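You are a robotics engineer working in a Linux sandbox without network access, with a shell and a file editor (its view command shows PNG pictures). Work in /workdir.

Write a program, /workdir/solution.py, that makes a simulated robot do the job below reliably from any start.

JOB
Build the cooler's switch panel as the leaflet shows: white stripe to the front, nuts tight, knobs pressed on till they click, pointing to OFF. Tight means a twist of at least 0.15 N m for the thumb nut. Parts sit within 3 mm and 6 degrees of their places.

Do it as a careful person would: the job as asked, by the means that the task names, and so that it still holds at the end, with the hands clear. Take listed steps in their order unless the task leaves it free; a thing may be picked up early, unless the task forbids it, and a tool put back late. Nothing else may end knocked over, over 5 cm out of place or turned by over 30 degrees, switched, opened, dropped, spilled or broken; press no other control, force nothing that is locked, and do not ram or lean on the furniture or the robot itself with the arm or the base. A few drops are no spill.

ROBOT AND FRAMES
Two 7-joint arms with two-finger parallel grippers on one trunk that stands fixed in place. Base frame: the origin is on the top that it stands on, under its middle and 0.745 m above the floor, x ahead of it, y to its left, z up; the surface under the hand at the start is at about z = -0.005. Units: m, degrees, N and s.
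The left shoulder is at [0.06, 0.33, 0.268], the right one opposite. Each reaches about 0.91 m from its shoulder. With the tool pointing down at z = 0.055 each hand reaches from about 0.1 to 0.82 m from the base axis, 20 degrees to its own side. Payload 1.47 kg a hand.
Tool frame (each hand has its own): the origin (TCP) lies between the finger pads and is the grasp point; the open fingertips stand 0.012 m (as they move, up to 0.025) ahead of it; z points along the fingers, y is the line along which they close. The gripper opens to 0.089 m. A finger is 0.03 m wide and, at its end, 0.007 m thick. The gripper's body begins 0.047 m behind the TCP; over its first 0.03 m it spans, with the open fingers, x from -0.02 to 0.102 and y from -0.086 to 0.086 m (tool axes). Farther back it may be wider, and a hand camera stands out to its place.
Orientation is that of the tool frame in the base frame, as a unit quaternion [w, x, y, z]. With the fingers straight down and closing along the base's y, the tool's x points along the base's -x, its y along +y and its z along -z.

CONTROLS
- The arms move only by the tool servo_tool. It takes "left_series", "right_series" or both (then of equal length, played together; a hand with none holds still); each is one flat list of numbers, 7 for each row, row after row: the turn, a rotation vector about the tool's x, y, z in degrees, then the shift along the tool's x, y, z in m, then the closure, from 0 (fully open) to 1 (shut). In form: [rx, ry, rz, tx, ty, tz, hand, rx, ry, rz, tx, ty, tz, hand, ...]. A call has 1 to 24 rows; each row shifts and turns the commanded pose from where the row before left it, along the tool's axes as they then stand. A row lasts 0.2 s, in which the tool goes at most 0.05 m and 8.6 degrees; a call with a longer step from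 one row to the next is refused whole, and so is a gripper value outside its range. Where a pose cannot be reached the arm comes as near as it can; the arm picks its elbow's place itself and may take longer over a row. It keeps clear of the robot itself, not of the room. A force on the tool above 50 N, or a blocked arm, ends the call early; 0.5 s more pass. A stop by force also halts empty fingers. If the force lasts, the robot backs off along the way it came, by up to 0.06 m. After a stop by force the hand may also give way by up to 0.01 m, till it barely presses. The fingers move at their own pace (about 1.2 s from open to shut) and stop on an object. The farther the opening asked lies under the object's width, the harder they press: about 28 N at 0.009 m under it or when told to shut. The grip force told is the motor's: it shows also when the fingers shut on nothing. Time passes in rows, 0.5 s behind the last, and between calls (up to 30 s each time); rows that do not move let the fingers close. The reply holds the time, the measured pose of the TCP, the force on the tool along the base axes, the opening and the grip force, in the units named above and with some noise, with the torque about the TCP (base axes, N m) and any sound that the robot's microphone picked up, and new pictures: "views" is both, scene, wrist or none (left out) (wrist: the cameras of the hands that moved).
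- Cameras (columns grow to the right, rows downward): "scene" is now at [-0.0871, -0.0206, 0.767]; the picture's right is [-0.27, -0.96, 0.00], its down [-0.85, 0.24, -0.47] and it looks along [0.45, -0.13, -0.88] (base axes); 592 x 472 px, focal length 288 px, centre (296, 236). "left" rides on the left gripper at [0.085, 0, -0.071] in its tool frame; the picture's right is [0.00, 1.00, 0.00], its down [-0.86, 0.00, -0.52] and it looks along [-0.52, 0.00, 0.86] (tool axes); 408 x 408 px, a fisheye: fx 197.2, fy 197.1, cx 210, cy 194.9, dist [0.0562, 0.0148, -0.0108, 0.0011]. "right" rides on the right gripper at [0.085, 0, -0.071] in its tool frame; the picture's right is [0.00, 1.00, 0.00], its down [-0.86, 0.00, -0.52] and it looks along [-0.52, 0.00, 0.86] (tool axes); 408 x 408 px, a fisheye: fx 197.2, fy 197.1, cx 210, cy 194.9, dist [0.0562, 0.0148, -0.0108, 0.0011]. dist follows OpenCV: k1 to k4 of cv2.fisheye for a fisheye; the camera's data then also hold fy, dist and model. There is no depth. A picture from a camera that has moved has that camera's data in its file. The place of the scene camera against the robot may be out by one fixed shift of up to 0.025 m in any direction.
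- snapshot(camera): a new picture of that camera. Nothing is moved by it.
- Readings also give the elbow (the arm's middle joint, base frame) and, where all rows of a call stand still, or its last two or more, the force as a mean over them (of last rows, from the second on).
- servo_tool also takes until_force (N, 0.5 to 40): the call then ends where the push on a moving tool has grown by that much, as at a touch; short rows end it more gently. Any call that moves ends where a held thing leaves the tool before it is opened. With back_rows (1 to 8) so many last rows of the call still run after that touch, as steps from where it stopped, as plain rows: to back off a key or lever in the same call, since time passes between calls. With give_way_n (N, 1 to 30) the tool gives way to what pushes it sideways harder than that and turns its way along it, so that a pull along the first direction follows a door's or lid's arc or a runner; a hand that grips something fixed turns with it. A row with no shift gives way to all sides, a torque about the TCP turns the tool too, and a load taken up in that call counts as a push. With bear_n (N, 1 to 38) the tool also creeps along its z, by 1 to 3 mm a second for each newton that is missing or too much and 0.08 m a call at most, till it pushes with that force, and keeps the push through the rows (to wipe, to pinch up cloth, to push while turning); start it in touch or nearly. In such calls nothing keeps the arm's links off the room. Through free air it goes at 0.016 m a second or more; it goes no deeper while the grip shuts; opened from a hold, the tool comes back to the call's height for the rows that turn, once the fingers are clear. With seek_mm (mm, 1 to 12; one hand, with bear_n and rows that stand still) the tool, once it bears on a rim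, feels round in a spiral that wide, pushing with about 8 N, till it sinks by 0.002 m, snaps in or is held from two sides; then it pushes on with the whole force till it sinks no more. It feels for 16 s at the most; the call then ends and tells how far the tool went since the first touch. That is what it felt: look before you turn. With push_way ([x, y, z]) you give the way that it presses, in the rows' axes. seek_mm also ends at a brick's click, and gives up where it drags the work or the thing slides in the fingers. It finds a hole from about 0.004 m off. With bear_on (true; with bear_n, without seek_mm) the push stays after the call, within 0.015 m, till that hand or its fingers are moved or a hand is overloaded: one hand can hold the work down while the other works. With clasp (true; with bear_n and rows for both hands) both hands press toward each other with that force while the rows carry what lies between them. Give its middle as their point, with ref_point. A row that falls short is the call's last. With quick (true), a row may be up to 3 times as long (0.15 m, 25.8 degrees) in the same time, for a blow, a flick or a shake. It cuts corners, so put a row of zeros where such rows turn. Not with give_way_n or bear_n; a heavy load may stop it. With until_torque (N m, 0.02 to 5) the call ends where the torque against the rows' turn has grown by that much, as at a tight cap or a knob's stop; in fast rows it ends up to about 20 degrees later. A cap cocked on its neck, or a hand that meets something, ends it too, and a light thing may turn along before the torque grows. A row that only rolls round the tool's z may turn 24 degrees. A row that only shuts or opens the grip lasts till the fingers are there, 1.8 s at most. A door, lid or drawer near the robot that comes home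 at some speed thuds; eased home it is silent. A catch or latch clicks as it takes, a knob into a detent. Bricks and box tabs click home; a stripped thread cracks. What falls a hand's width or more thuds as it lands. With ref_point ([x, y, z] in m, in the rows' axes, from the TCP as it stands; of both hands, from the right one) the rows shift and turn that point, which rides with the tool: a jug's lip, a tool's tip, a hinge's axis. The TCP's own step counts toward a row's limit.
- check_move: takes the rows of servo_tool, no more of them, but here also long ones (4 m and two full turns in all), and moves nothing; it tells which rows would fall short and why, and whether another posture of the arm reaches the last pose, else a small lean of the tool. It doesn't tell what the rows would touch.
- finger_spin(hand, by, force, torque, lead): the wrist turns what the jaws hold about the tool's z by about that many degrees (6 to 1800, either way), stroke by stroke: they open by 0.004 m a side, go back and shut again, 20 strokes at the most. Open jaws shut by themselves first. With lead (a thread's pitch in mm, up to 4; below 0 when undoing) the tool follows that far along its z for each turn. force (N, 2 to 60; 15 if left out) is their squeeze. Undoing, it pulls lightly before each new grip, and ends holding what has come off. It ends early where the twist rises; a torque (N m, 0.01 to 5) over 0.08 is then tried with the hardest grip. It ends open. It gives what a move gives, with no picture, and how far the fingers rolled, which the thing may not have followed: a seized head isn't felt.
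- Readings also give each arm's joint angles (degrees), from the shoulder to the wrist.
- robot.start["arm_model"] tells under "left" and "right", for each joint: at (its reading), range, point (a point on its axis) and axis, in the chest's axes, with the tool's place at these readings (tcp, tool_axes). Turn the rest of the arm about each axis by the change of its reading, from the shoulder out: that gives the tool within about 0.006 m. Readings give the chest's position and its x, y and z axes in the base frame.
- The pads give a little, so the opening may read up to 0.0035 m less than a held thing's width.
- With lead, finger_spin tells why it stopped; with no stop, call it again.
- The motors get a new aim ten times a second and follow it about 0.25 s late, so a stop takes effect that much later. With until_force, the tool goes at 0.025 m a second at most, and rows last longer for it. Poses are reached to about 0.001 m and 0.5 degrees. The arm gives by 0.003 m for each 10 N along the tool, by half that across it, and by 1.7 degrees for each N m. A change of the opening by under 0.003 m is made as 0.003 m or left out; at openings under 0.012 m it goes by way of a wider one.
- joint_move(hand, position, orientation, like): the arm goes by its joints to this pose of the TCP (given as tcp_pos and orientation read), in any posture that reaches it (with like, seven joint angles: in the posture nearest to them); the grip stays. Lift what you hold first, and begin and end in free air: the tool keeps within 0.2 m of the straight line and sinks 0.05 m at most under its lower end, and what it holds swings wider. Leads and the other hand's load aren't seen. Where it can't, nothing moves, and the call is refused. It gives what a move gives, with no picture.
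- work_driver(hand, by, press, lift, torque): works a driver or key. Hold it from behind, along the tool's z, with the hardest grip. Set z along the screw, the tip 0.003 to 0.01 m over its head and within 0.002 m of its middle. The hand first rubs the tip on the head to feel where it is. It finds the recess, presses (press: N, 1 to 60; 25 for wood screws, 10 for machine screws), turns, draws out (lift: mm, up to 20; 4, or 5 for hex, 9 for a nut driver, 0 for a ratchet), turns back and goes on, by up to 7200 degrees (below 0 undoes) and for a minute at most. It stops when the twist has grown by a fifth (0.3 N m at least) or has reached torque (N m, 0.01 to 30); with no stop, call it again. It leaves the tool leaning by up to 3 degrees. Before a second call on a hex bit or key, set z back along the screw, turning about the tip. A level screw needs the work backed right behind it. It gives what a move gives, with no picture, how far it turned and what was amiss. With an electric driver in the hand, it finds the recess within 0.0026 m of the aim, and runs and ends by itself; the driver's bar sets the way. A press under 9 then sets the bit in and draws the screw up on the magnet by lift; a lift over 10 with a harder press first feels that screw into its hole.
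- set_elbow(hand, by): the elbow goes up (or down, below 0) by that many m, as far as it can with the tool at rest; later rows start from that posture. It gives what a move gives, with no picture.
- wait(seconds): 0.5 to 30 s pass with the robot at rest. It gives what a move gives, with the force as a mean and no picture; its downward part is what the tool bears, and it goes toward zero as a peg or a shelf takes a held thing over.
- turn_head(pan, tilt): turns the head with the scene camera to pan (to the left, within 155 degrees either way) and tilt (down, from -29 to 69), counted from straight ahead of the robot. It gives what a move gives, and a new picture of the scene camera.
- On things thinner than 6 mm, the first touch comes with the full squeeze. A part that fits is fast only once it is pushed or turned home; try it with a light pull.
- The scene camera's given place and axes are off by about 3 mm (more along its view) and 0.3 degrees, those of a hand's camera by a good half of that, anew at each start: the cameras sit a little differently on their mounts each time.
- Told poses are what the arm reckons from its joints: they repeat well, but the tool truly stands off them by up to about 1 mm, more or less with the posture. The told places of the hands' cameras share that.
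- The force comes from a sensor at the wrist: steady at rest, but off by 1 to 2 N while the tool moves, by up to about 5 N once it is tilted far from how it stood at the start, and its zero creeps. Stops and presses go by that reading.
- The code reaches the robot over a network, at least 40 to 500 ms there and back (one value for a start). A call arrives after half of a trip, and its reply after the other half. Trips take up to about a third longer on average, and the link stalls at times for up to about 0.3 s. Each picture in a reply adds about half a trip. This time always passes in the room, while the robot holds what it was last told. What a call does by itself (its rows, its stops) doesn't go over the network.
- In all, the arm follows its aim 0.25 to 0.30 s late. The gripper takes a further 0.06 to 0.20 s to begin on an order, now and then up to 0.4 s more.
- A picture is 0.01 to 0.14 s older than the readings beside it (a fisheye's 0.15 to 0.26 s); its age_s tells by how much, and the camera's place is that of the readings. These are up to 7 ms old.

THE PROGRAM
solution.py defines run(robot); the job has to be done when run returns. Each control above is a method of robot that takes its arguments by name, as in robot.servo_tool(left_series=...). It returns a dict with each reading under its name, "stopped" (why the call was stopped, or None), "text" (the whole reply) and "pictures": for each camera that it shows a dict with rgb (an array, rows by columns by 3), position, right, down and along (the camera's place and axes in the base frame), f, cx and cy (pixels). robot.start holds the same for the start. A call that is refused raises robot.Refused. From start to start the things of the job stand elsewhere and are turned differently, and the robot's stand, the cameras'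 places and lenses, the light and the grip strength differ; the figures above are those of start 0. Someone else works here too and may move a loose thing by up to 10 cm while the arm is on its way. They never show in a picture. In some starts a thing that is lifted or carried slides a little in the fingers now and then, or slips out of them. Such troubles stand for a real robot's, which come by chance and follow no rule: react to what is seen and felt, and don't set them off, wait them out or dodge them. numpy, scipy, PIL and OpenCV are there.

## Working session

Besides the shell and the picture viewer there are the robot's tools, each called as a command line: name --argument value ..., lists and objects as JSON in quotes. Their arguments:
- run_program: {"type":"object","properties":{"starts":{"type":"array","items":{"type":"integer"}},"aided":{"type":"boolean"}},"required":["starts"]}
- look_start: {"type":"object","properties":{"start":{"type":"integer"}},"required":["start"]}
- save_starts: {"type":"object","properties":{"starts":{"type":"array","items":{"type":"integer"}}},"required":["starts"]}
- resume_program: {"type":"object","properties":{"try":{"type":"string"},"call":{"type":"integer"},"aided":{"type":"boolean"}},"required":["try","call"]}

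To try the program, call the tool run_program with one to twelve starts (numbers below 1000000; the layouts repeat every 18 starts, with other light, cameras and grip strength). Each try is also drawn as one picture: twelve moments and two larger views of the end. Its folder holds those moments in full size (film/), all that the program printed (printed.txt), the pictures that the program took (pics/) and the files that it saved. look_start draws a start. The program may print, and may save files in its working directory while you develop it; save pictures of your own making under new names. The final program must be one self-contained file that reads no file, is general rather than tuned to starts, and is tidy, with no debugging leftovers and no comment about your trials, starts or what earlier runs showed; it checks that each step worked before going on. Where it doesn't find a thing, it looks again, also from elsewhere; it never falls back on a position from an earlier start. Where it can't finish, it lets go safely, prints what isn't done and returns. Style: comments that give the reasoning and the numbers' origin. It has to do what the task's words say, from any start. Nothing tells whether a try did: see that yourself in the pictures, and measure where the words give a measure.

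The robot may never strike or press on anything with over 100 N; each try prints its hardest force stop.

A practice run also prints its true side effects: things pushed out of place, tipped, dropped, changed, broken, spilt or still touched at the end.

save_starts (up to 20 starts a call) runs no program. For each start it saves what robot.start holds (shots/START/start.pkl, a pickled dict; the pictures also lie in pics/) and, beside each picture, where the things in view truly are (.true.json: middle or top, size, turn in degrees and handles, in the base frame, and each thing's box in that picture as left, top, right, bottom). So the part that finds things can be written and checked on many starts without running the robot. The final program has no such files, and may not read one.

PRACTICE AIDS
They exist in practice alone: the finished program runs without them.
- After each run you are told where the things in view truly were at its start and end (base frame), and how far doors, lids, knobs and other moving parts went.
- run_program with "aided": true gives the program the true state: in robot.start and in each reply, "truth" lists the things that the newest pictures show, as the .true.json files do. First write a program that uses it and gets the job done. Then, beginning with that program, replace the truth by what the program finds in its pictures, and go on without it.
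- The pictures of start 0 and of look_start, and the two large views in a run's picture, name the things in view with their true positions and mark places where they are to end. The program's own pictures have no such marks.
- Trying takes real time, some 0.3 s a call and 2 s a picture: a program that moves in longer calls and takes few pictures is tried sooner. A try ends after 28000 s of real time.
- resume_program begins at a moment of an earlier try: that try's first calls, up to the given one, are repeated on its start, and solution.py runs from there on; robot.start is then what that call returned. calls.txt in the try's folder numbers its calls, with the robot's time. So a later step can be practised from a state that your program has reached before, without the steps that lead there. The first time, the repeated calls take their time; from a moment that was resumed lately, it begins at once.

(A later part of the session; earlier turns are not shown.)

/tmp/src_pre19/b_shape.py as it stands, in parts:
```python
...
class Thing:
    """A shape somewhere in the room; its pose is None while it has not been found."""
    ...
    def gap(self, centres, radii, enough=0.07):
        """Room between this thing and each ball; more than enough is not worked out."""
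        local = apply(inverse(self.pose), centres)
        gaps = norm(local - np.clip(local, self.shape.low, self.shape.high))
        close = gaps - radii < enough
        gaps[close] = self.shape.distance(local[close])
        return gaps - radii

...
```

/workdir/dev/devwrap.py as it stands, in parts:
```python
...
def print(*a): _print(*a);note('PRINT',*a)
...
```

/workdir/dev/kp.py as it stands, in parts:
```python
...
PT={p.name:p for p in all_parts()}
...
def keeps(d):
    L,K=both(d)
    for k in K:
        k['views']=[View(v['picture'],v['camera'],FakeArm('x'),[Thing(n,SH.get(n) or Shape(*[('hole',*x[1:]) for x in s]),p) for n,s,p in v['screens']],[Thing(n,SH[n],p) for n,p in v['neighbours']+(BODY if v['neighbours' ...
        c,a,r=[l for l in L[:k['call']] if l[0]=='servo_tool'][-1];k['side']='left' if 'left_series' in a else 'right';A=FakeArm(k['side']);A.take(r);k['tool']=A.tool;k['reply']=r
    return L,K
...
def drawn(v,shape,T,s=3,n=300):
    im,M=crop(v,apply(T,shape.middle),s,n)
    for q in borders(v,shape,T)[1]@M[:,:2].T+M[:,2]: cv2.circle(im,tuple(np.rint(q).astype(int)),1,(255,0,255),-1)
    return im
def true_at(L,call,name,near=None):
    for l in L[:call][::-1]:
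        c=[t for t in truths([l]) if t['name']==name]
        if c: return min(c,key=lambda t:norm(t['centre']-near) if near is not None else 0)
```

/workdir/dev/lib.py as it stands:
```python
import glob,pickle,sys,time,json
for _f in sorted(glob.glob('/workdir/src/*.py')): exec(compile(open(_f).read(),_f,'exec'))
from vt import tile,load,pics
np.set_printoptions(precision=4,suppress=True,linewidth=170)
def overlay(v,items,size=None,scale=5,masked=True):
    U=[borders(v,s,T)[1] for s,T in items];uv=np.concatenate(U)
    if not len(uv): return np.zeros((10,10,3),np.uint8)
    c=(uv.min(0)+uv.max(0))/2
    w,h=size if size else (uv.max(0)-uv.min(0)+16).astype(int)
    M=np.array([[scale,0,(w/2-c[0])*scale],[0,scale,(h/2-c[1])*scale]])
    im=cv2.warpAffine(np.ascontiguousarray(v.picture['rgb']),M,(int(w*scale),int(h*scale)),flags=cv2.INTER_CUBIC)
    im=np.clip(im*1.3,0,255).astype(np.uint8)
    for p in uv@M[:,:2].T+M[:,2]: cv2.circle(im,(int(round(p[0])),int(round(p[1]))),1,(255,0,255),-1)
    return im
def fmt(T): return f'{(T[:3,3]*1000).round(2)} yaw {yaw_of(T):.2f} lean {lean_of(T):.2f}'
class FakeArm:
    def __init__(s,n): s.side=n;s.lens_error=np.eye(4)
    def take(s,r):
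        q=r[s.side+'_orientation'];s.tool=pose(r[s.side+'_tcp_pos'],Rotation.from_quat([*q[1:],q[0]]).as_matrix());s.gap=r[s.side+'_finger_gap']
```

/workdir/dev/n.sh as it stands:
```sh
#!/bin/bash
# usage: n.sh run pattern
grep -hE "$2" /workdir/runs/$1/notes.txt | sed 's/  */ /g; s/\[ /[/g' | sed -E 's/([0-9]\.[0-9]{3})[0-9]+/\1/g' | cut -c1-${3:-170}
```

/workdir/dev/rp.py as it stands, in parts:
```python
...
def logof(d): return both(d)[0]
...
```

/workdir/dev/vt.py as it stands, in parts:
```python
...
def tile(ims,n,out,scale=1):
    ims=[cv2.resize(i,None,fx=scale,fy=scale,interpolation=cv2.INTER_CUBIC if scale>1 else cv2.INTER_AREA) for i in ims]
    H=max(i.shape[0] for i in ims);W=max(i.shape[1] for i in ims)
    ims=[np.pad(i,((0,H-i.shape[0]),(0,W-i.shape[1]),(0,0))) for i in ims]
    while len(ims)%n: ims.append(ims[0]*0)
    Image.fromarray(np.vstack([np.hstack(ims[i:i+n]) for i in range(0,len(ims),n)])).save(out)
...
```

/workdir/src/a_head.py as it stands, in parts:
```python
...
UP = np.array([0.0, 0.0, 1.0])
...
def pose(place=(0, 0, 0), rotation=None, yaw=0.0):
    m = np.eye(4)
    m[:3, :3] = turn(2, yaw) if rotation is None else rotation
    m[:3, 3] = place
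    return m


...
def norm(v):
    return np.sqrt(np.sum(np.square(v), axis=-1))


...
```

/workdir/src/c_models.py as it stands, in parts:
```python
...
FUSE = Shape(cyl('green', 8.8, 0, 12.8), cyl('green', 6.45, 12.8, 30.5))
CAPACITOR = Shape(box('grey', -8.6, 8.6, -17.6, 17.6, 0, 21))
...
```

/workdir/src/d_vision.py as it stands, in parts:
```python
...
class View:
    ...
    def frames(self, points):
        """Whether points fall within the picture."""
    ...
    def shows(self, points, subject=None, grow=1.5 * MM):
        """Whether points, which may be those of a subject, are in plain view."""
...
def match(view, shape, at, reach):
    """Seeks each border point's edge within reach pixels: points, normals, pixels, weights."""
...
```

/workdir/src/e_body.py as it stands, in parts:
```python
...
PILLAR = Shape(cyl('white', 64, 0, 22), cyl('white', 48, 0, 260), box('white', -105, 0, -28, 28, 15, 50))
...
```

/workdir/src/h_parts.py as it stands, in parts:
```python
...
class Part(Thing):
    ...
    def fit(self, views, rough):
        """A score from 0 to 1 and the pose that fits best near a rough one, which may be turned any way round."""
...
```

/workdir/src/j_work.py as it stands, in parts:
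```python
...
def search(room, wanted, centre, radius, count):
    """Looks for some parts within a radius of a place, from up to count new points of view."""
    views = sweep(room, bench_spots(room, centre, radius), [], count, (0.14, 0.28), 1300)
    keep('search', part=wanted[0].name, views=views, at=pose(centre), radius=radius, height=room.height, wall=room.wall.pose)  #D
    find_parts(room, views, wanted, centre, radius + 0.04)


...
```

run_program --starts '[58,59,60,61,62,63,64,65,66,67,68,69]' --aided true

```text
start 58: the program ran to its end; ended at 998 s after 612 calls; force stops 0; side effects: none; picture: runs/020_start58/film.png
truly, at the start (base frame, m): blue switch middle [0.375, 0.337, 0.013], turned 176.0 degrees; black switch middle [0.381, 0.432, 0.013], turned 179.0 degrees; yellow switch middle [0.332, 0.25, 0.013], turned -176.0 degrees; capacitor middle [0.405, 0.283, 0.003], turned 161.0 degrees; pilot lamp middle [0.417, 0.187, 0.008], turned -109.0 degrees; fuse holder middle [0.513, 0.341, 0.009], turned 112.0 degrees; face plate middle [0.389, 0.01, 0.006], turned -75.0 degrees; thumb nut middle [0.388, -0.2, 0.0], turned -19.0 degrees; thumb nut middle [0.442, -0.202, 0.0], turned 37.0 degrees; pointer knob middle [0.209, -0.172, 0.002], turned -49.0 degrees; pointer knob middle [0.257, -0.271, 0.002], turned -110.0 degrees; pointer knob middle [0.263, -0.364, 0.002], turned -108.0 degrees; panel leaflet middle [0.615, 0.018, 0.126], turned -90.0 degrees; panel chassis middle [0.276, 0.023, 0.023], turned -89.0 degrees
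truly, at the end (base frame, m): pilot lamp middle [0.274, 0.06, 0.019], turned -78.0 degrees; fuse holder middle [0.276, -0.012, 0.02], turned 53.0 degrees; face plate middle [0.275, 0.023, 0.017], turned -89.0 degrees; thumb nut middle [0.278, -0.113, 0.037], turned -56.0 degrees; thumb nut middle [0.272, 0.161, 0.037], turned 89.0 degrees; pointer knob middle [0.275, 0.024, 0.042], turned -90.0 degrees; pointer knob middle [0.273, 0.096, 0.042], turned -89.0 degrees; pointer knob middle [0.276, -0.048, 0.042], turned -88.0 degrees
The panel is built.

start 59: the program ran to its end; ended at 1154 s after 652 calls; force stops 0; side effects: none; picture: runs/020_start59/film.png
truly, at the start (base frame, m): blue switch middle [0.226, 0.052, 0.018], turned -90.0 degrees; black switch middle [0.052, 0.129, 0.018], turned 44.0 degrees; yellow switch middle [0.131, -0.166, 0.018], turned 58.0 degrees; capacitor middle [0.313, 0.038, 0.008], turned 8.0 degrees; fuse holder middle [0.339, -0.153, 0.014], turned -149.0 degrees; face plate middle [0.481, -0.149, 0.011], turned -42.0 degrees; thumb nut middle [0.552, -0.352, 0.005], turned 39.0 degrees; thumb nut middle [0.584, -0.304, 0.005], turned 38.0 degrees; pointer knob middle [0.393, -0.401, 0.007], turned -11.0 degrees; pointer knob middle [0.464, -0.454, 0.007], turned -76.0 degrees; pointer knob middle [0.629, -0.525, 0.007], turned -66.0 degrees; panel leaflet middle [0.599, -0.014, 0.13], turned -44.0 degrees; panel chassis middle [0.329, -0.227, 0.028], turned -44.0 degrees
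truly, at the end (base frame, m): blue switch middle [0.279, -0.175, 0.029], turned -44.0 degrees; black switch middle [0.33, -0.224, 0.029], turned -44.0 degrees; yellow switch middle [0.382, -0.274, 0.029], turned -44.0 degrees; pilot lamp middle [0.302, -0.202, 0.024], turned -144.0 degrees; fuse holder middle [0.354, -0.252, 0.025], turned -73.0 degrees; face plate middle [0.329, -0.227, 0.022], turned -44.0 degrees; thumb nut middle [0.229, -0.132, 0.042], turned 77.0 degrees; thumb nut middle [0.427, -0.322, 0.042], turned 12.0 degrees; pointer knob middle [0.379, -0.277, 0.047], turned -44.0 degrees; pointer knob middle [0.276, -0.178, 0.047], turned -44.0 degrees; pointer knob middle [0.328, -0.227, 0.047], turned -48.0 degrees
Trying again: the fingers shut to 0 mm, which is not the width of the black switch.
The panel is built.

start 60: the program ran to its end; ended at 500 s after 204 calls; force stops 0; side effects: none; picture: runs/020_start60/film.png
truly, at the start (base frame, m): blue switch middle [0.178, 0.245, 0.011], turned -86.0 degrees; black switch middle [0.308, 0.315, 0.011], turned -76.0 degrees; yellow switch middle [0.091, 0.214, 0.011], turned -99.0 degrees; capacitor middle [0.276, 0.099, 0.002], turned 68.0 degrees; pilot lamp middle [0.128, 0.149, 0.007], turned 120.0 degrees; fuse holder middle [0.164, 0.348, 0.007], turned -9.0 degrees; face plate middle [0.367, -0.167, 0.004], turned 88.0 degrees; thumb nut middle [0.285, -0.28, -0.002], turned 43.0 degrees; thumb nut middle [0.295, -0.372, -0.002], turned 7.0 degrees; pointer knob middle [0.086, -0.182, 0.0], turned -55.0 degrees; pointer knob middle [0.229, -0.338, 0.0], turned -147.0 degrees; pointer knob middle [0.209, -0.404, 0.0], turned -107.0 degrees; panel leaflet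 middle [0.529, -0.062, 0.124], turned -94.0 degrees; panel chassis middle [0.196, -0.04, 0.022], turned -94.0 degrees
truly, at the end (base frame, m): blue switch middle [0.178, 0.245, 0.011], turned -86.0 degrees; black switch middle [0.201, -0.041, 0.022], turned -94.0 degrees; yellow switch middle [0.197, -0.111, 0.022], turned -94.0 degrees; capacitor middle [0.276, 0.099, 0.002], turned 68.0 degrees; pilot lamp middle [0.128, 0.149, 0.007], turned 120.0 degrees; fuse holder middle [0.164, 0.348, 0.007], turned -9.0 degrees; face plate middle [0.367, -0.167, 0.004], turned 88.0 degrees; thumb nut middle [0.285, -0.28, -0.002], turned 43.0 degrees; thumb nut middle [0.295, -0.372, -0.002], turned 7.0 degrees; pointer knob middle [0.086, -0.182, 0.0], turned -55.0 degrees; pointer knob middle [0.229, -0.338, 0.0], turned -147.0 degrees; pointer knob middle [0.209, -0.404, 0.0], turned -107.0 degrees
Trying again: the right hand does not reach far enough.
Trying again: the right hand does not reach far enough.
Trying again: the fingers shut to 0 mm, which is not the width of the yellow switch.
Trying again: the black switch slipped out of the fingers.
Stopped, because no hand can bring the black switch to its seat.  Not done: black switch, blue switch, fuse holder, pilot lamp, capacitor, face plate, thumb nut, thumb nut, pointer knob, pointer knob, pointer knob.

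start 61: the program ran to its end; ended at 1191 s after 660 calls; force stops 0; side effects: none; picture: runs/020_start61/film.png
truly, at the start (base frame, m): blue switch middle [0.022, -0.089, 0.015], turned -43.0 degrees; yellow switch middle [0.086, -0.118, 0.015], turned -10.0 degrees; capacitor middle [0.319, -0.29, 0.006], turned -122.0 degrees; pilot lamp middle [0.047, 0.226, 0.011], turned 18.0 degrees; fuse holder middle [0.043, -0.159, 0.011], turned -118.0 degrees; face plate middle [0.368, -0.086, 0.008], turned -27.0 degrees; thumb nut middle [0.5, -0.24, 0.002], turned 50.0 degrees; thumb nut middle [0.586, -0.334, 0.002], turned 70.0 degrees; pointer knob middle [0.402, -0.337, 0.004], turned 19.0 degrees; pointer knob middle [0.51, -0.378, 0.004], turned 177.0 degrees; pointer knob middle [0.656, -0.353, 0.004], turned -13.0 degrees; panel leaflet middle [0.542, 0.015, 0.128], turned -40.0 degrees; panel chassis middle [0.281, -0.163, 0.026], turned -44.0 degrees
truly, at the end (base frame, m): blue switch middle [0.231, -0.111, 0.026], turned -44.0 degrees; black switch middle [0.283, -0.161, 0.026], turned -44.0 degrees; yellow switch middle [0.334, -0.211, 0.026], turned -44.0 degrees; pilot lamp middle [0.254, -0.139, 0.022], turned -176.0 degrees; fuse holder middle [0.306, -0.188, 0.022], turned -43.0 degrees; face plate middle [0.281, -0.164, 0.019], turned -44.0 degrees; thumb nut middle [0.182, -0.069, 0.039], turned 114.0 degrees; thumb nut middle [0.379, -0.259, 0.039], turned 75.0 degrees; pointer knob middle [0.332, -0.214, 0.044], turned -45.0 degrees; pointer knob middle [0.228, -0.114, 0.044], turned -43.0 degrees; pointer knob middle [0.281, -0.164, 0.044], turned -44.0 degrees
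The panel is built.

start 62: the program ran to its end; ended at 1714 s after 984 calls; force stops 0; side effects: none; picture: runs/020_start62/film.png
truly, at the start (base frame, m): blue switch middle [0.252, 0.025, 0.015], turned 47.0 degrees; black switch middle [0.055, 0.075, 0.015], turned 173.0 degrees; yellow switch middle [0.296, -0.095, 0.015], turned -14.0 degrees; capacitor middle [0.235, 0.084, 0.005], turned 11.0 degrees; pilot lamp middle [0.371, -0.2, 0.01], turned 112.0 degrees; fuse holder middle [0.026, -0.238, 0.011], turned -65.0 degrees; face plate middle [0.278, -0.316, 0.008], turned -75.0 degrees; thumb nut middle [0.394, -0.445, 0.002], turned -28.0 degrees; pointer knob middle [0.11, -0.539, 0.004], turned -79.0 degrees; pointer knob middle [0.214, -0.582, 0.004], turned 140.0 degrees; pointer knob middle [0.326, -0.623, 0.004], turned -111.0 degrees; panel leaflet middle [0.511, -0.235, 0.127], turned -83.0 degrees; panel chassis middle [0.179, -0.282, 0.025], turned -83.0 degrees
truly, at the end (base frame, m): pilot lamp middle [0.176, -0.244, 0.021], turned 87.0 degrees; fuse holder middle [0.184, -0.316, 0.022], turned -179.0 degrees; face plate middle [0.18, -0.281, 0.019], turned -83.0 degrees; thumb nut middle [0.163, -0.144, 0.039], turned 124.0 degrees; thumb nut middle [0.196, -0.416, 0.039], turned -160.0 degrees; pointer knob middle [0.18, -0.28, 0.044], turned -83.0 degrees; pointer knob middle [0.189, -0.351, 0.044], turned -83.0 degrees; pointer knob middle [0.171, -0.208, 0.044], turned -84.0 degrees
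Trying again: the black switch slipped out of the fingers.
Trying again: the left hand cannot get down with the black switch.
Trying again: the blue switch slipped out of the fingers.
Trying again: the left hand cannot get down with the face plate.
Trying again: the face plate slipped out of the fingers.
Trying again: the thumb nut slipped out of the fingers.
Trying again: the fingers shut to 0 mm, which is not the width of the pointer knob.
The panel is built.

start 63: the program ran to its end; ended at 1316 s after 693 calls; force stops 0; side effects: none; picture: runs/020_start63/film.png
truly, at the start (base frame, m): blue switch middle [0.366, 0.585, 0.018], turned -97.0 degrees; black switch middle [0.432, 0.639, 0.018], turned -93.0 degrees; yellow switch middle [0.234, 0.47, 0.018], turned -70.0 degrees; capacitor middle [0.26, 0.792, 0.008], turned -136.0 degrees; pilot lamp middle [0.466, 0.328, 0.013], turned 112.0 degrees; fuse holder middle [0.475, 0.384, 0.014], turned -177.0 degrees; face plate middle [0.406, 0.317, 0.011], turned -96.0 degrees; thumb nut middle [0.459, 0.138, 0.005], turned -13.0 degrees; thumb nut middle [0.35, 0.005, 0.005], turned -41.0 degrees; pointer knob middle [0.184, 0.174, 0.007], turned -81.0 degrees; pointer knob middle [0.108, 0.032, 0.007], turned -163.0 degrees; pointer knob middle [0.13, -0.051, 0.007], turned -103.0 degrees; panel leaflet middle [0.606, 0.245, 0.13], turned -96.0 degrees; panel chassis middle [0.274, 0.278, 0.028], turned -96.0 degrees
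truly, at the end (base frame, m): blue switch middle [0.286, 0.348, 0.029], turned -96.0 degrees; black switch middle [0.278, 0.276, 0.029], turned -96.0 degrees; yellow switch middle [0.271, 0.205, 0.029], turned -96.0 degrees; pilot lamp middle [0.278, 0.313, 0.024], turned 165.0 degrees; fuse holder middle [0.27, 0.241, 0.025], turned -153.0 degrees; face plate middle [0.274, 0.277, 0.022], turned -96.0 degrees; thumb nut middle [0.26, 0.141, 0.042], turned -90.0 degrees; thumb nut middle [0.288, 0.413, 0.042], turned 32.0 degrees; pointer knob middle [0.282, 0.349, 0.047], turned -95.0 degrees; pointer knob middle [0.274, 0.277, 0.047], turned -96.0 degrees; pointer knob middle [0.267, 0.205, 0.047], turned -95.0 degrees
Trying again: the black switch slipped out of the fingers.
Trying again: the fingers shut to 0 mm, which is not the width of the blue switch.
The panel is built.

start 64: the program ran to its end; ended at 1231 s after 652 calls; force stops 0; side effects: none; picture: runs/020_start64/film.png
truly, at the start (base frame, m): blue switch middle [0.411, 0.52, 0.016], turned -122.0 degrees; black switch middle [0.667, 0.468, 0.016], turned 90.0 degrees; yellow switch middle [0.448, 0.461, 0.016], turned 12.0 degrees; capacitor middle [0.497, 0.328, 0.007], turned -92.0 degrees; pilot lamp middle [0.727, 0.302, 0.012], turned 130.0 degrees; fuse holder middle [0.795, 0.311, 0.012], turned 115.0 degrees; face plate middle [0.421, 0.12, 0.009], turned 54.0 degrees; thumb nut middle [0.253, 0.071, 0.003], turned -77.0 degrees; thumb nut middle [0.235, -0.05, 0.003], turned -43.0 degrees; pointer knob middle [0.137, 0.184, 0.005], turned -100.0 degrees; pointer knob middle [0.065, 0.116, 0.005], turned -164.0 degrees; pointer knob middle [0.151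, 0.047, 0.005], turned -148.0 degrees; panel leaflet middle [0.583, 0.035, 0.129], turned -133.0 degrees; panel chassis middle [0.344, 0.258, 0.027], turned -133.0 degrees
truly, at the end (base frame, m): black switch middle [0.347, 0.254, 0.027], turned -133.0 degrees; yellow switch middle [0.298, 0.202, 0.027], turned -133.0 degrees; pilot lamp middle [0.369, 0.284, 0.023], turned 147.0 degrees; fuse holder middle [0.32, 0.231, 0.023], turned -19.0 degrees; face plate middle [0.344, 0.257, 0.02], turned -134.0 degrees; thumb nut middle [0.438, 0.357, 0.04], turned -42.0 degrees; thumb nut middle [0.25, 0.158, 0.04], turned -7.0 degrees; pointer knob middle [0.344, 0.257, 0.045], turned -134.0 degrees; pointer knob middle [0.295, 0.205, 0.045], turned -133.0 degrees; pointer knob middle [0.393, 0.31, 0.045], turned -133.0 degrees; panel chassis middle [0.344, 0.257, 0.027], turned -133.0 degrees; panel leaflet middle [0.583, 0.035, 0.129], turned -133.0 degrees
The panel is built.

start 65: the program ran to its end; ended at 1247 s after 617 calls; force stops 0; side effects: none; picture: runs/020_start65/film.png
truly, at the start (base frame, m): blue switch middle [0.225, -0.033, 0.015], turned 67.0 degrees; black switch middle [0.245, 0.101, 0.015], turned -34.0 degrees; yellow switch middle [0.275, -0.253, 0.015], turned 10.0 degrees; capacitor middle [0.199, -0.214, 0.006], turned -117.0 degrees; pilot lamp middle [0.078, 0.064, 0.011], turned 119.0 degrees; fuse holder middle [0.153, -0.01, 0.011], turned 91.0 degrees; face plate middle [0.461, -0.178, 0.008], turned -54.0 degrees; thumb nut middle [0.563, -0.345, 0.002], turned 16.0 degrees; thumb nut middle [0.698, -0.399, 0.002], turned 75.0 degrees; pointer knob middle [0.508, -0.41, 0.004], turned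 9.0 degrees; pointer knob middle [0.629, -0.432, 0.004], turned -90.0 degrees; pointer knob middle [0.51, -0.565, 0.004], turned -96.0 degrees; panel leaflet middle [0.565, 0.017, 0.128], turned -44.0 degrees; panel chassis middle [0.377, -0.239, 0.026], turned -47.0 degrees
truly, at the end (base frame, m): blue switch middle [0.33, -0.183, 0.026], turned -47.0 degrees; black switch middle [0.378, -0.236, 0.026], turned -47.0 degrees; yellow switch middle [0.427, -0.289, 0.026], turned -47.0 degrees; pilot lamp middle [0.352, -0.212, 0.022], turned 11.0 degrees; fuse holder middle [0.4, -0.265, 0.022], turned 75.0 degrees; face plate middle [0.376, -0.239, 0.019], turned -47.0 degrees; thumb nut middle [0.283, -0.138, 0.039], turned 48.0 degrees; thumb nut middle [0.469, -0.339, 0.039], turned 78.0 degrees; pointer knob middle [0.424, -0.291, 0.044], turned -48.0 degrees; pointer knob middle [0.375, -0.239, 0.044], turned -47.0 degrees; pointer knob middle [0.327, -0.186, 0.044], turned -46.0 degrees
The panel is built.

start 66: the program ran to its end; ended at 513 s after 232 calls; force stops 0; side effects: none; picture: runs/020_start66/film.png
truly, at the start (base frame, m): blue switch middle [0.338, 0.291, 0.012], turned -111.0 degrees; black switch middle [0.36, 0.351, 0.012], turned -73.0 degrees; yellow switch middle [0.369, 0.167, 0.012], turned -92.0 degrees; capacitor middle [0.299, 0.224, 0.003], turned 23.0 degrees; pilot lamp middle [0.223, 0.268, 0.008], turned 134.0 degrees; fuse holder middle [0.234, 0.185, 0.008], turned 6.0 degrees; face plate middle [0.361, -0.056, 0.005], turned -88.0 degrees; thumb nut middle [0.347, -0.266, -0.001], turned 10.0 degrees; thumb nut middle [0.308, -0.38, -0.001], turned 3.0 degrees; pointer knob middle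 [0.167, -0.25, 0.001], turned -49.0 degrees; pointer knob middle [0.212, -0.332, 0.001], turned -174.0 degrees; pointer knob middle [0.22, -0.415, 0.001], turned -95.0 degrees; panel leaflet middle [0.547, -0.027, 0.125], turned -90.0 degrees; panel chassis middle [0.214, -0.032, 0.023], turned -92.0 degrees
truly, at the end (base frame, m): blue switch middle [0.217, 0.002, 0.03], turned -91.0 degrees; black switch middle [0.219, -0.033, 0.023], turned -92.0 degrees; yellow switch middle [0.216, -0.106, 0.023], turned -92.0 degrees; capacitor middle [0.299, 0.224, 0.003], turned 23.0 degrees; pilot lamp middle [0.223, 0.268, 0.008], turned 134.0 degrees; fuse holder middle [0.234, 0.185, 0.008], turned 6.0 degrees; face plate middle [0.361, -0.056, 0.005], turned -88.0 degrees; thumb nut middle [0.347, -0.266, -0.001], turned 10.0 degrees; thumb nut middle [0.308, -0.38, -0.001], turned 3.0 degrees; pointer knob middle [0.167, -0.25, 0.001], turned -49.0 degrees; pointer knob middle [0.212, -0.332, 0.001], turned -174.0 degrees; pointer knob middle [0.22, -0.415, 0.001], turned -95.0 degrees
Trying again: the fingers shut to 0 mm, which is not the width of the yellow switch.
Trying again: the blue switch slipped out of the fingers.
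Stopped, because the blue switch is not to be found.  Not done: blue switch, fuse holder, pilot lamp, capacitor, face plate, thumb nut, thumb nut, pointer knob, pointer knob, pointer knob.

start 67: the program ran to its end; ended at 370 s after 219 calls; force stops 0; side effects: none; picture: runs/020_start67/film.png
truly, at the start (base frame, m): blue switch middle [0.164, 0.297, 0.012], turned -164.0 degrees; black switch middle [0.313, 0.464, 0.012], turned 145.0 degrees; yellow switch middle [0.144, 0.115, 0.012], turned -96.0 degrees; capacitor middle [0.295, 0.172, 0.003], turned -91.0 degrees; pilot lamp middle [0.385, -0.063, 0.008], turned 102.0 degrees; fuse holder middle [0.405, 0.235, 0.008], turned 96.0 degrees; face plate middle [0.33, -0.041, 0.005], turned -90.0 degrees; thumb nut middle [0.38, -0.258, -0.001], turned 10.0 degrees; thumb nut middle [0.364, -0.367, -0.001], turned 19.0 degrees; pointer knob middle [0.172, -0.179, 0.001], turned -38.0 degrees; pointer knob middle [0.276, -0.283, 0.001], turned -161.0 degrees; pointer knob middle [0.232, -0.403, 0.001], turned -42.0 degrees; panel leaflet middle [0.549, -0.074, 0.125], turned -88.0 degrees; panel chassis middle [0.251, -0.015, 0.023], turned -91.0 degrees
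truly, at the end (base frame, m): blue switch middle [0.256, 0.057, 0.023], turned -91.0 degrees; black switch middle [0.255, -0.016, 0.023], turned -91.0 degrees; yellow switch middle [0.255, -0.087, 0.023], turned -91.0 degrees; capacitor middle [0.295, 0.172, 0.003], turned -91.0 degrees; pilot lamp middle [0.252, 0.021, 0.019], turned -169.0 degrees; fuse holder middle [0.251, -0.051, 0.019], turned 5.0 degrees; face plate middle [0.33, -0.041, 0.005], turned -90.0 degrees; thumb nut middle [0.38, -0.258, -0.001], turned 10.0 degrees; thumb nut middle [0.364, -0.367, -0.001], turned 19.0 degrees; pointer knob middle [0.172, -0.179, 0.001], turned -38.0 degrees; pointer knob middle [0.276, -0.283, 0.001], turned -161.0 degrees; pointer knob middle [0.232, -0.403, 0.001], turned -42.0 degrees
Trying again: the fingers shut to 0 mm, which is not the width of the yellow switch.
Trying again: the hand does not get down to the blue switch.
Stopped, because no hand can bring the capacitor to its seat.  Not done: capacitor, face plate, thumb nut, thumb nut, pointer knob, pointer knob, pointer knob.

start 68: the program ran to its end; ended at 1176 s after 641 calls; force stops 0; side effects: none; picture: runs/020_start68/film.png
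truly, at the start (base frame, m): blue switch middle [0.095, -0.182, 0.016], turned -44.0 degrees; black switch middle [0.053, 0.158, 0.016], turned -156.0 degrees; yellow switch middle [0.187, -0.049, 0.016], turned -41.0 degrees; capacitor middle [0.067, -0.078, 0.006], turned 154.0 degrees; pilot lamp middle [0.256, -0.24, 0.011], turned 126.0 degrees; fuse holder middle [0.126, 0.021, 0.012], turned -122.0 degrees; face plate middle [0.35, -0.123, 0.009], turned -45.0 degrees; thumb nut middle [0.513, -0.233, 0.003], turned 23.0 degrees; thumb nut middle [0.596, -0.315, 0.003], turned 30.0 degrees; pointer knob middle [0.488, -0.305, 0.005], turned -73.0 degrees; pointer knob middle [0.527, -0.432, 0.005], turned -115.0 degrees; pointer knob middle [0.658, -0.463, 0.005], turned -12.0 degrees; panel leaflet middle [0.565, 0.002, 0.128], turned -50.0 degrees; panel chassis middle [0.308, -0.216, 0.026], turned -49.0 degrees
truly, at the end (base frame, m): blue switch middle [0.264, -0.16, 0.027], turned -49.0 degrees; black switch middle [0.31, -0.214, 0.027], turned -49.0 degrees; yellow switch middle [0.357, -0.268, 0.027], turned -49.0 degrees; pilot lamp middle [0.284, -0.189, 0.022], turned -133.0 degrees; fuse holder middle [0.331, -0.244, 0.023], turned -142.0 degrees; face plate middle [0.307, -0.217, 0.02], turned -49.0 degrees; thumb nut middle [0.218, -0.113, 0.04], turned 82.0 degrees; thumb nut middle [0.397, -0.32, 0.04], turned -1.0 degrees; pointer knob middle [0.354, -0.271, 0.045], turned -50.0 degrees; pointer knob middle [0.261, -0.162, 0.045], turned -50.0 degrees; pointer knob middle [0.307, -0.216, 0.045], turned -50.0 degrees
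The panel is built.

start 69: the program ran to its end; ended at 348 s after 197 calls; force stops 0; side effects: none; picture: runs/020_start69/film.png
truly, at the start (base frame, m): blue switch middle [0.187, -0.034, 0.015], turned -104.0 degrees; black switch middle [0.023, -0.115, 0.015], turned 176.0 degrees; yellow switch middle [0.137, -0.118, 0.015], turned -82.0 degrees; capacitor middle [0.253, -0.098, 0.006], turned -27.0 degrees; pilot lamp middle [0.066, -0.031, 0.011], turned -77.0 degrees; fuse holder middle [0.133, -0.278, 0.011], turned 52.0 degrees; face plate middle [0.462, -0.237, 0.008], turned 136.0 degrees; thumb nut middle [0.542, -0.409, 0.002], turned 29.0 degrees; thumb nut middle [0.619, -0.397, 0.002], turned 17.0 degrees; pointer knob middle [0.385, -0.5, 0.004], turned -13.0 degrees; pointer knob middle [0.55, -0.476, 0.004], turned -92.0 degrees; pointer knob middle [0.611, -0.515, 0.004], turned -44.0 degrees; panel leaflet middle [0.606, -0.133, 0.128], turned -50.0 degrees; panel chassis middle [0.327, -0.272, 0.026], turned -51.0 degrees
truly, at the end (base frame, m): blue switch middle [0.285, -0.213, 0.026], turned -51.0 degrees; black switch middle [0.331, -0.268, 0.026], turned -51.0 degrees; yellow switch middle [0.376, -0.325, 0.026], turned -51.0 degrees; capacitor middle [0.253, -0.098, 0.006], turned -27.0 degrees; pilot lamp middle [0.066, -0.031, 0.011], turned -77.0 degrees; fuse holder middle [0.133, -0.278, 0.011], turned 52.0 degrees; face plate middle [0.462, -0.237, 0.008], turned 136.0 degrees; thumb nut middle [0.542, -0.409, 0.002], turned 29.0 degrees; thumb nut middle [0.619, -0.397, 0.002], turned 17.0 degrees; pointer knob middle [0.385, -0.5, 0.004], turned -13.0 degrees; pointer knob middle [0.55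, -0.476, 0.004], turned -92.0 degrees; pointer knob middle [0.611, -0.515, 0.004], turned -44.0 degrees
Stopped, because the fuse holder is not to be found.  Not done: fuse holder, pilot lamp, capacitor, face plate, thumb nut, thumb nut, pointer knob, pointer knob, pointer knob.
```

```bash
cd /workdir/dev && for s in 60 66; do echo == $s; ./n.sh 020_start$s 'PLAN|measure|PRINT|found (black|blue)|grip|touch|settled|SHORT|seat' 190 | tail -22; done
```

```text
== 60
[248/347#107] settled [-0.119 0.162 -0.189] 0.371 -0.140
[252/350#108] touch 3 [0.238 0.344 0.013] [-0.1 0.3 0.5] T[-0.6 0.2 1.7 y0.1 l0]
[255/352#110] PLAN yellow switch left 62.81 True <[0. 0. 34.9] y-90.0 l180.0> [38. 1. 5. 137. -0. 42. 8.] [76. 8. -3. 128. 1. 44. -111.]
[269/362#118] measure yellow switch 2 0.603 0.755 <[368.1 41.7 -10.6] y55.0 l0.0> 0.689 0.304 T[-0.7 -0.1 1.6 y0.0 l0]
[278/367#123] grip yellow switch 0.03 [0.199 0.227 1.091] [0.2 0.6 0.2]
[289/378#129] seat 2 0.748 <[0.1 -1. 1.2] y0.1 l0.0>
[296/385#135] settled [0.054 -0.162 0.131] 0.145 -0.089
[299/387#136] touch 3 [0.320 0.925 -0.131] [0.3 -0.1 0.4] T[0.5 0.1 1.7 y-0.3 l0]
[308/394#142] PLAN black switch right 87.08 True <[0. 0. 34.9] y90.0 l180.0> [68. 53. 1. 58. -1. 69. 56.] [61. -18. 4. 157. 2. 41. 67.]
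[323/403#150] measure black switch 2 0.560 0.724 <[305.1 313.5 -10.4] y-76.5 l0.0> 0.512 0.117 T[-1.1 0.5 1.4 y0.5 l0]
[331/408#155] grip black switch 0.03 [0.474 0.611 0.070] [-0.5 -0.1 -0.4]
[342/419#161] seat 2 0.781 <[-0.3 0.9 -1. ] y0.1 l0.0>
[348/424#166] settled [0.120 -0.049 -0.138] 0.290 -0.137
[349/426#167] PRINT Trying again: the black switch slipped out of the fingers.
[434/558#191] found black switch 0.101 <[122.5 -302.1 10.3] y-85.8 l117.0>
[434/560#191] PLAN black switch left 552.2 False <[-0. -25.6 29.5] y-90.0 l78.0> [60. 44. 20. 76. 1. 64. 79.] [-10. -1. 45. 141. 25. 41. 80.]
[478/586#197] measure black switch 1 0.281 0.252 <[128.6 -323.7 10.3] y-90.2 l117.0> 22.49 4.385 T[56.4 282.8 -8.3 y-3.8 l0]
[478/588#197] PLAN black switch left 531 False <[-0. -25.6 29.5] y-90.0 l78.0> [63. 52. 20. 62. -1. 72. 76.] [57. 5. -5. 131. -18. 50. -56.]
[485/595#200] measure black switch 1 0.235 0.432 <[128.8 -345.2 10.3] y-90.4 l117.0> 21.48 0.278 T[56.2 304.3 -8.3 y-3.6 l0]
[485/597#200] PLAN black switch left 534.2 False <[0. -25.6 29.5] y-90.0 l78.0> [66. 60. 18. 48. -1. 77. 76.] [55. 5. -3. 131. -18. 50. -56.]
[493/603#203] measure black switch 1 0.218 0.400 <[147.6 -354. 10.3] y71.3 l117.0> 20.75 161.7 T[68.5 307.9 -8.3 y-165.3 l0]
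[493/603#203] PRINT Stopped, because no hand can bring the black switch to its seat. Not done: black switch, blue switch, fuse holder, pilot lamp, capacitor, face plate, thumb nut, thumb nut
== 66
[61/200#30] PLAN yellow switch left 59.04 True <[0. 0. 35.1] y-0.0 l180.0> [31. -13. -3. 152. -1. 41. -63.] [71. 8. 0. 129. -0. 44. -21.]
[104/224#39] measure yellow switch 2 0.644 0.775 <[365.3 166.8 -8.9] y-91.1 l0.0> 0.658 0.581 T[-0.4 0.2 0.9 y-0.9 l0]
[115/230#46] PRINT Trying again: the fingers shut to 0 mm, which is not the width of the yellow switch.
[115/231#46] PLAN yellow switch left 98.36 True <[0. 0. 34.9] y90.0 l180.0> [17. -13. 12. 152. 4. 41. 24.] [71. 8. 0. 129. -0. 44. 69.]
[125/239#53] measure yellow switch 2 0 0 <[365.3 166.8 -8.9] y88.9 l0.0> 0 180 T[-66.1 -21.9 0.9 y-178.9 l0]
[143/253#61] PLAN yellow switch left 97.26 True <[0. 0. 34.9] y90.0 l180.0> [43. -24. -5. 161. -3. 43. 41.] [71. 8. 0. 129. -0. 44. 69.]
[153/259#67] measure yellow switch 2 0.541 0.712 <[290.7 144.6 -9.3] y-90.3 l0.0> 0.277 0.400 T[0.1 0.4 1.3 y0.3 l0]
[160/264#72] grip yellow switch 0.030 [-1.028 -0.568 -0.831] [0.2 0. 0.3]
[170/274#78] seat 2 0.664 <[1.5 -0.9 1.7] y-0.1 l0.0>
[179/282#86] settled [-0.260 0.020 -0.132] 0.180 0.180
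[182/285#87] touch 3 [-0.091 0.266 -1.667] [-0.2 -0.1 0.2] T[-0.3 0.7 1.3 y-0.1 l0]
[190/291#93] PLAN black switch left 99.56 True <[0. 0. 34.9] y90.0 l180.0> [-5. -23. 1. 161. 1. 42. 12.] [76. -4. -9. 142. -1. 41. 66.]
[199/297#99] measure black switch 2 0.617 0.796 <[356. 349.3 -9.1] y-73.3 l0.0> 0.787 0.427 T[0.0 0.5 1.1 y0.3 l0]
[207/302#104] grip black switch 0.030 [0.155 0.173 0.175] [0. -0.1 0.1]
[216/312#110] seat 2 0.809 <[-0.8 0. -1.2] y0.1 l0.0>
[225/320#118] settled [0.04 0.088 -0.396] 0.541 0.266
[227/322#119] touch 3 [0.181 0.178 -0.003] [-0.3 0. 0.8] T[1.0 0.0 0.8 y-0.1 l0]
[236/329#125] PLAN blue switch right 60.71 True <[0. 0. 35.1] y-180.0 l180.0> [67. 50. -2. 62. 1. 68. -4.] [71. -2. -4. 141. -0. 41. -21.]
[255/342#135] measure blue switch 2 0.594 0.732 <[334.6 292.3 -9.7] y-111.0 l0.0> 0.399 0.582 T[-0.5 0.2 1.7 y0.0 l0]
[263/346#140] grip blue switch 0.025 [-0.127 -0.523 -0.203] [-0.3 -0.1 0.1]
[270/354#145] PRINT Trying again: the blue switch slipped out of the fingers.
[488/594#232] PRINT Stopped, because the blue switch is not to be found. Not done: blue switch, fuse holder, pilot lamp, capacitor, face plate, thumb nut, thumb nut, pointer knob, pointer kn
```

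```bash
cd /workdir/dev && cat > t50.py <<'E'
from rp import *
import re
for d in sorted(glob.glob('/workdir/runs/'+sys.argv[1])):
    L=logof(d.split('/')[-1]);tg=None
    for l in open(d+'/notes.txt'):
        m=re.match(r'\[(\d+)/\d+#(\d+)\] (.*)',l)
        if not m: continue
        if m[3].startswith('grip'): tg=int(m[1])
        if 'slipped' in l:
            c,k,r=L[int(m[2])-1];s=k.get('hand') or ('left' if 'left_series' in k else 'right')
            print(d[-7:],m[2],m[3][24:40],'after',int(m[1])-tg,c,len(k.get(s+'_series',[]))//7,r[s+'_tcp_pos'],r[s+'_finger_gap'],r['stopped'],r.get('heard'))
E
python t50.py '020*'
```

```text
start60 167 black switch sli after 18 servo_tool 9 [0.198, -0.0401, 0.048] 0.0101 stopped in row 2 (right hand): the force on the tool changed by as much as was asked; the commanded pose now lies on the row's line, as far along as the tool got None
start62 100 black switch sli after 6 joint_move 0 [0.3865, 0.0057, 0.2001] 0.0 stopped (left hand): the held thing left the tool; the commanded pose is now the measured one thud
start62 207 blue switch slip after 5 joint_move 0 [0.2116, -0.1416, 0.123] 0.0 stopped (left hand): the held thing left the tool; the commanded pose is now the measured one thud
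start62 413 face plate slipp after 2 servo_tool 5 [0.2863, 0.0664, 0.1146] 0.0176 stopped in row 5 (left hand): the held thing left the tool; the commanded pose is now the measured one None
start62 580 thumb nut slippe after 1 servo_tool 5 [0.2879, -0.5269, 0.1008] 0.0 stopped in row 5 (right hand): the held thing left the tool; the commanded pose is now the measured one None
start63 64 black switch sli after 2 servo_tool 5 [0.4531, 0.6385, 0.117] 0.0 stopped in row 5 (left hand): the held thing left the tool; the commanded pose is now the measured one None
start66 145 blue switch slip after 7 servo_tool 7 [0.2122, -0.0338, 0.1106] 0.0 stopped in row 5 (right hand): the held thing left the tool; the commanded pose is now the measured one None
```

```bash
cd /workdir/dev && ./n.sh 020_start67 'capacitor|PRINT|SHORT' 190 | tail -12; ./n.sh 020_start69 'fuse' 130 | sort -k5 -n -r | head -8; ./n.sh 020_start60 'SHORT' 330|head -3; cat > t51.py <<'E'
from kp import *
L,K=keeps('020_start69');ims=[]
k=[k for k in K if k['tag']=='search'][0];t=true_at(L,k['call'],'fuse holder');print(t['T'][:3,3],k['height'])
V=sorted([v for v in k['views'] if v.frames(t['T'][:3,3])],key=lambda v:norm(v.eye-t['T'][:3,3]))[:6]
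ims+=[drawn(v,FUSE,t['T'],3,220) for v in V];print([v.shows(t['T'][:3,3][None]+0.016*UP)[0] for v in V])
at=t['T'].copy();at[2,3]=k['height'];print(PT['fuse holder'].fit(V[:5],at)[0],Thing('p',PILLAR,pose([0.06,-0.33,0])).gap(at[:3,3][None]+0.003*UP,0.006,0))
while len(ims)<6: ims.append(ims[0]*0)
L,K=keeps('020_start67');t=true_at(L,200,'capacitor')
V=sorted([v for k in K for v in k['views'] if v.frames(t['T'][:3,3])],key=lambda v:norm(v.eye-t['T'][:3,3]))[:6]
ims+=[drawn(v,CAPACITOR,t['T'],1.5,220) for v in V]
tile(ims,6,'/tmp/a.png')
E
python t51.py
```

```text
[44/191#23] cand capacitor 0.116 <[302.1 163.5 -8.8] y-10.8 l0.0> 1.361
[44/199#23] cand capacitor 0.225 <[715.9 144.9 -8.8] y-1.5 l0.0> 0.845
[44/207#23] cand capacitor 0.077 <[309.1 147.3 -8.8] y6.9 l0.0> 0.805
[44/215#23] cand capacitor 0.136 <[-12.4 279.1 -8.8] y1.9 l0.0> 1.603
[44/217#23] cand capacitor 0.207 <[-13. -285.5 -8.8] y0.9 l0.0> 1.574
[44/218#23] found capacitor 0.325 <[-13. -285.5 -8.8] y0.9 l0.0>
[98/250#37] PRINT Trying again: the fingers shut to 0 mm, which is not the width of the yellow switch.
[239/358#130] PRINT Trying again: the hand does not get down to the blue switch.
[366/473#219] PRINT Stopped, because no hand can bring the capacitor to its seat. Not done: capacitor, face plate, thumb nut, thumb nut, pointer knob, pointer knob, pointer knob.
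[287/366#167] cand fuse holder 0.156 <[113.4 -383.1 -6.4] y0.0 l0.0> 0.315
[105/209#42] cand fuse holder 0.120 <[76.3 -402.2 -6.4] y0.0 l0.0> 0.317
[287/364#167] cand fuse holder 0.112 <[5. -269.3 -6.4] y0.0 l0.0> 0.298
[105/213#42] cand fuse holder 0.096 <[43.2 256.2 -6.4] y0.0 l0.0> 0.300
[343/408#197] cand fuse holder 0.088 <[107.2 -381.6 -6.4] y0.0 l0.0> 0.352
[287/365#167] cand fuse holder 0.087 <[398. -489.2 -6.4] y0.0 l0.0> 0.288
[29/127#17] cand fuse holder 0.084 <[48.6 35.1 -6.4] y0.0 l0.0> 0.247
[343/406#197] cand fuse holder 0.070 <[25.7 -60.5 -6.4] y0.0 l0.0> 0.390
[121/256#40] SHORT [56. 25. 26. 109. 6. 49. 84.] right hand would fall short: row 3 (row 3: the arm would meet the robot's body; short by 0.026 m and 0.0 degrees; no clear posture reaches the last pose from here; it does with the tool turned by [14.0, -2.0, -4.0] degrees about the base axes)
[140/269#52] SHORT [53. 25. 30. 109. 4. 49. -94.] right hand would fall short: row 3 (row 3: the arm would meet the robot's body; short by 0.025 m and 0.0 degrees; no clear posture reaches the last pose from here; it does with the tool turned by [12.0, 9.0, -3.0] degrees about the base axes)
[ 0.133 -0.278 -0.005] -0.006352364280291614
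[np.True_, np.True_, np.True_, np.True_, np.True_, np.True_]
0.5250680235587987 [0.0036]
```

View /tmp/a.png

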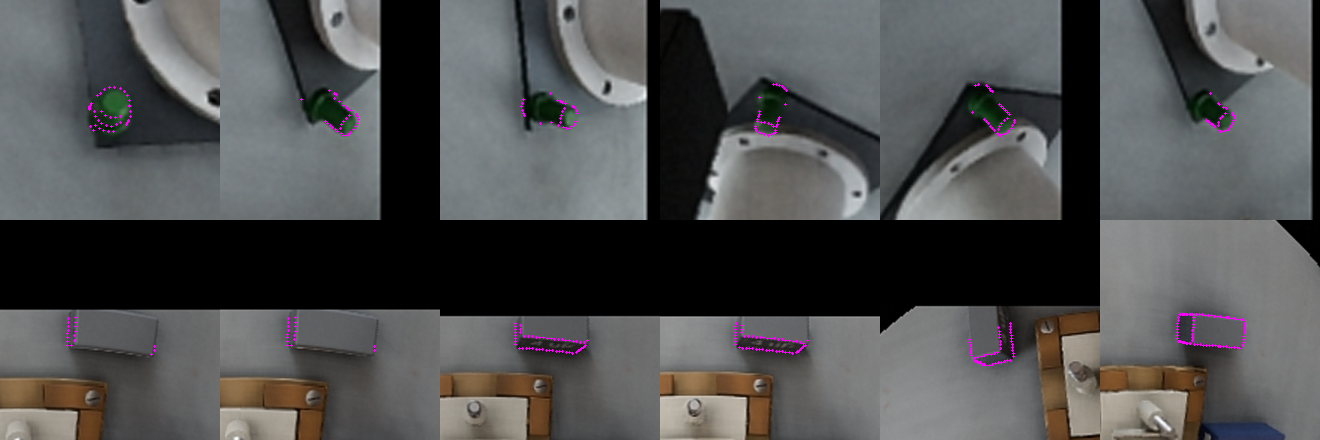

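```bash
cd /workdir/dev && cat t8.py; cat > /tmp/s.py <<'E'
import glob,re,collections,numpy as np
S=collections.defaultdict(list)
for f in glob.glob('/workdir/runs/02*/notes.txt')+glob.glob('/workdir/runs/019*/notes.txt'):
    for l in open(f):
        m=re.search(r'\] measure (.*?) (\d) (\S+) (\S+) <.*T\[(\S+) (\S+) ',l)
        if m and abs(float(m[5]))+abs(float(m[6]))<6 and float(m[3])>0: S[m[1]].append(float(m[3]))
        m=re.search(r'\] sits (.*?) (-?[\d.e-]+) (\S+) ',l)
        if m: S['sits '+m[1]].append(float(m[2]))
for k,v in S.items(): print(k,len(v),np.sort(v)[:4].round(2),np.median(v).round(2))
E
python /tmp/s.py; grep -h "sits pointer" ../runs/020*/notes.txt | awk '{printf "%.1f/%s ", $6, $10}'
```

```text
from rp import *
from multiprocessing import Pool
def one(n):
    room,views,tr,L=replay(n);N=[];lib.note=lambda *a:N.append(a);measure_bench(room,views);t=time.time()
    find_parts(room,views,room.parts,room.chassis.middle,0.66);out=[]
    def err(name,T):
        c=min([t for t in tr if t['name']==name],key=lambda t:norm((t['T']-T)[:2,3]));return norm((c['T']-T)[:2,3])*1000,wrap(yaw_of(T)-yaw_of(c['T']))
    C=[(a[1],a[2],err(a[1],a[3])[0]) for a in N if a[0]=='cand' and a[3] is not None]
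    F=[(p.name,*err(p.name,p.pose),p.period) if p.pose is not None else (p.name,999,0,30) for p in room.parts]
    print(n,round(time.time()-t,1),'dz',round(1000*(room.height-np.mean([t['T'][2,3] for t in tr if 'chas' not in t['name']])),1),' '.join(f'{a[:3]} {d:.1f}'+(f'/{wrap(y,p):.0f}' if p>30 else '') for a,d,y,p in F),'caprank',[i for i,c in enumerate([c for c in C if c[0]=='capacitor']) if c[2]<5],flush=True)
    return C
with Pool(2) as P: C=sum(P.map(one,ALL),[])
for name in dict.fromkeys(c[0] for c in C):
    print(name,'true',np.sort([c[1] for c in C if c[0]==name and c[2]<5])[[0,1,2,-3,-1]].round(2),'false',np.sort([0,0,0]+[c[1] for c in C if c[0]==name and c[2]>=5])[-3:].round(2))
yellow switch 42 [0.41 0.42 0.44 0.45] 0.57
sits yellow switch 12 [0.76 0.76 0.8  0.8 ] 0.81
black switch 44 [0.35 0.39 0.4  0.4 ] 0.57
sits black switch 11 [0.78 0.79 0.8  0.83] 0.83
blue switch 36 [0.44 0.45 0.46 0.46] 0.56
sits blue switch 10 [0.8  0.81 0.81 0.85] 0.86
fuse holder 29 [0.41 0.48 0.52 0.52] 0.66
sits fuse holder 9 [0.78 0.82 0.85 0.87] 0.88
pilot lamp 22 [0.29 0.4  0.49 0.49] 0.58
sits pilot lamp 9 [0.83 0.84 0.84 0.86] 0.86
capacitor 20 [0.23 0.24 0.24 0.25] 0.49
sits capacitor 8 [0.51 0.57 0.57 0.58] 0.58
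face plate 22 [0.34 0.36 0.37 0.38] 0.48
sits face plate 8 [0.73 0.73 0.76 0.77] 0.77
thumb nut 64 [0.39 0.43 0.44 0.46] 0.69
sits thumb nut 16 [0.72 0.74 0.76 0.76] 0.82
pointer knob 152 [0.18 0.2  0.21 0.24] 0.73
sits pointer knob 24 [0.68 0.71 0.75 0.77] 0.81
-0.4/y-0.4 -0.4/y-0.4 -0.2/y0.6 0.3/y-0.0 -0.3/y-0.0 0.2/y-0.0 0.5/y0.9 0.2/y-0.1 -0.4/y-1.1 -0.5/y-0.9 0.2/y0.1 0.1/y0.1 0.4/y0.9 0.3/y-0.1 -0.6/y-0.1 -0.2/y-0.6 -0.3/y-0.6 0.5/y0.4 -0.3/y-0.1 -0.1/y-0.1 -0.8/y-0.1 -0.9/y-0.6 -0.1/y0.4 -0.3/y-0.6 
```

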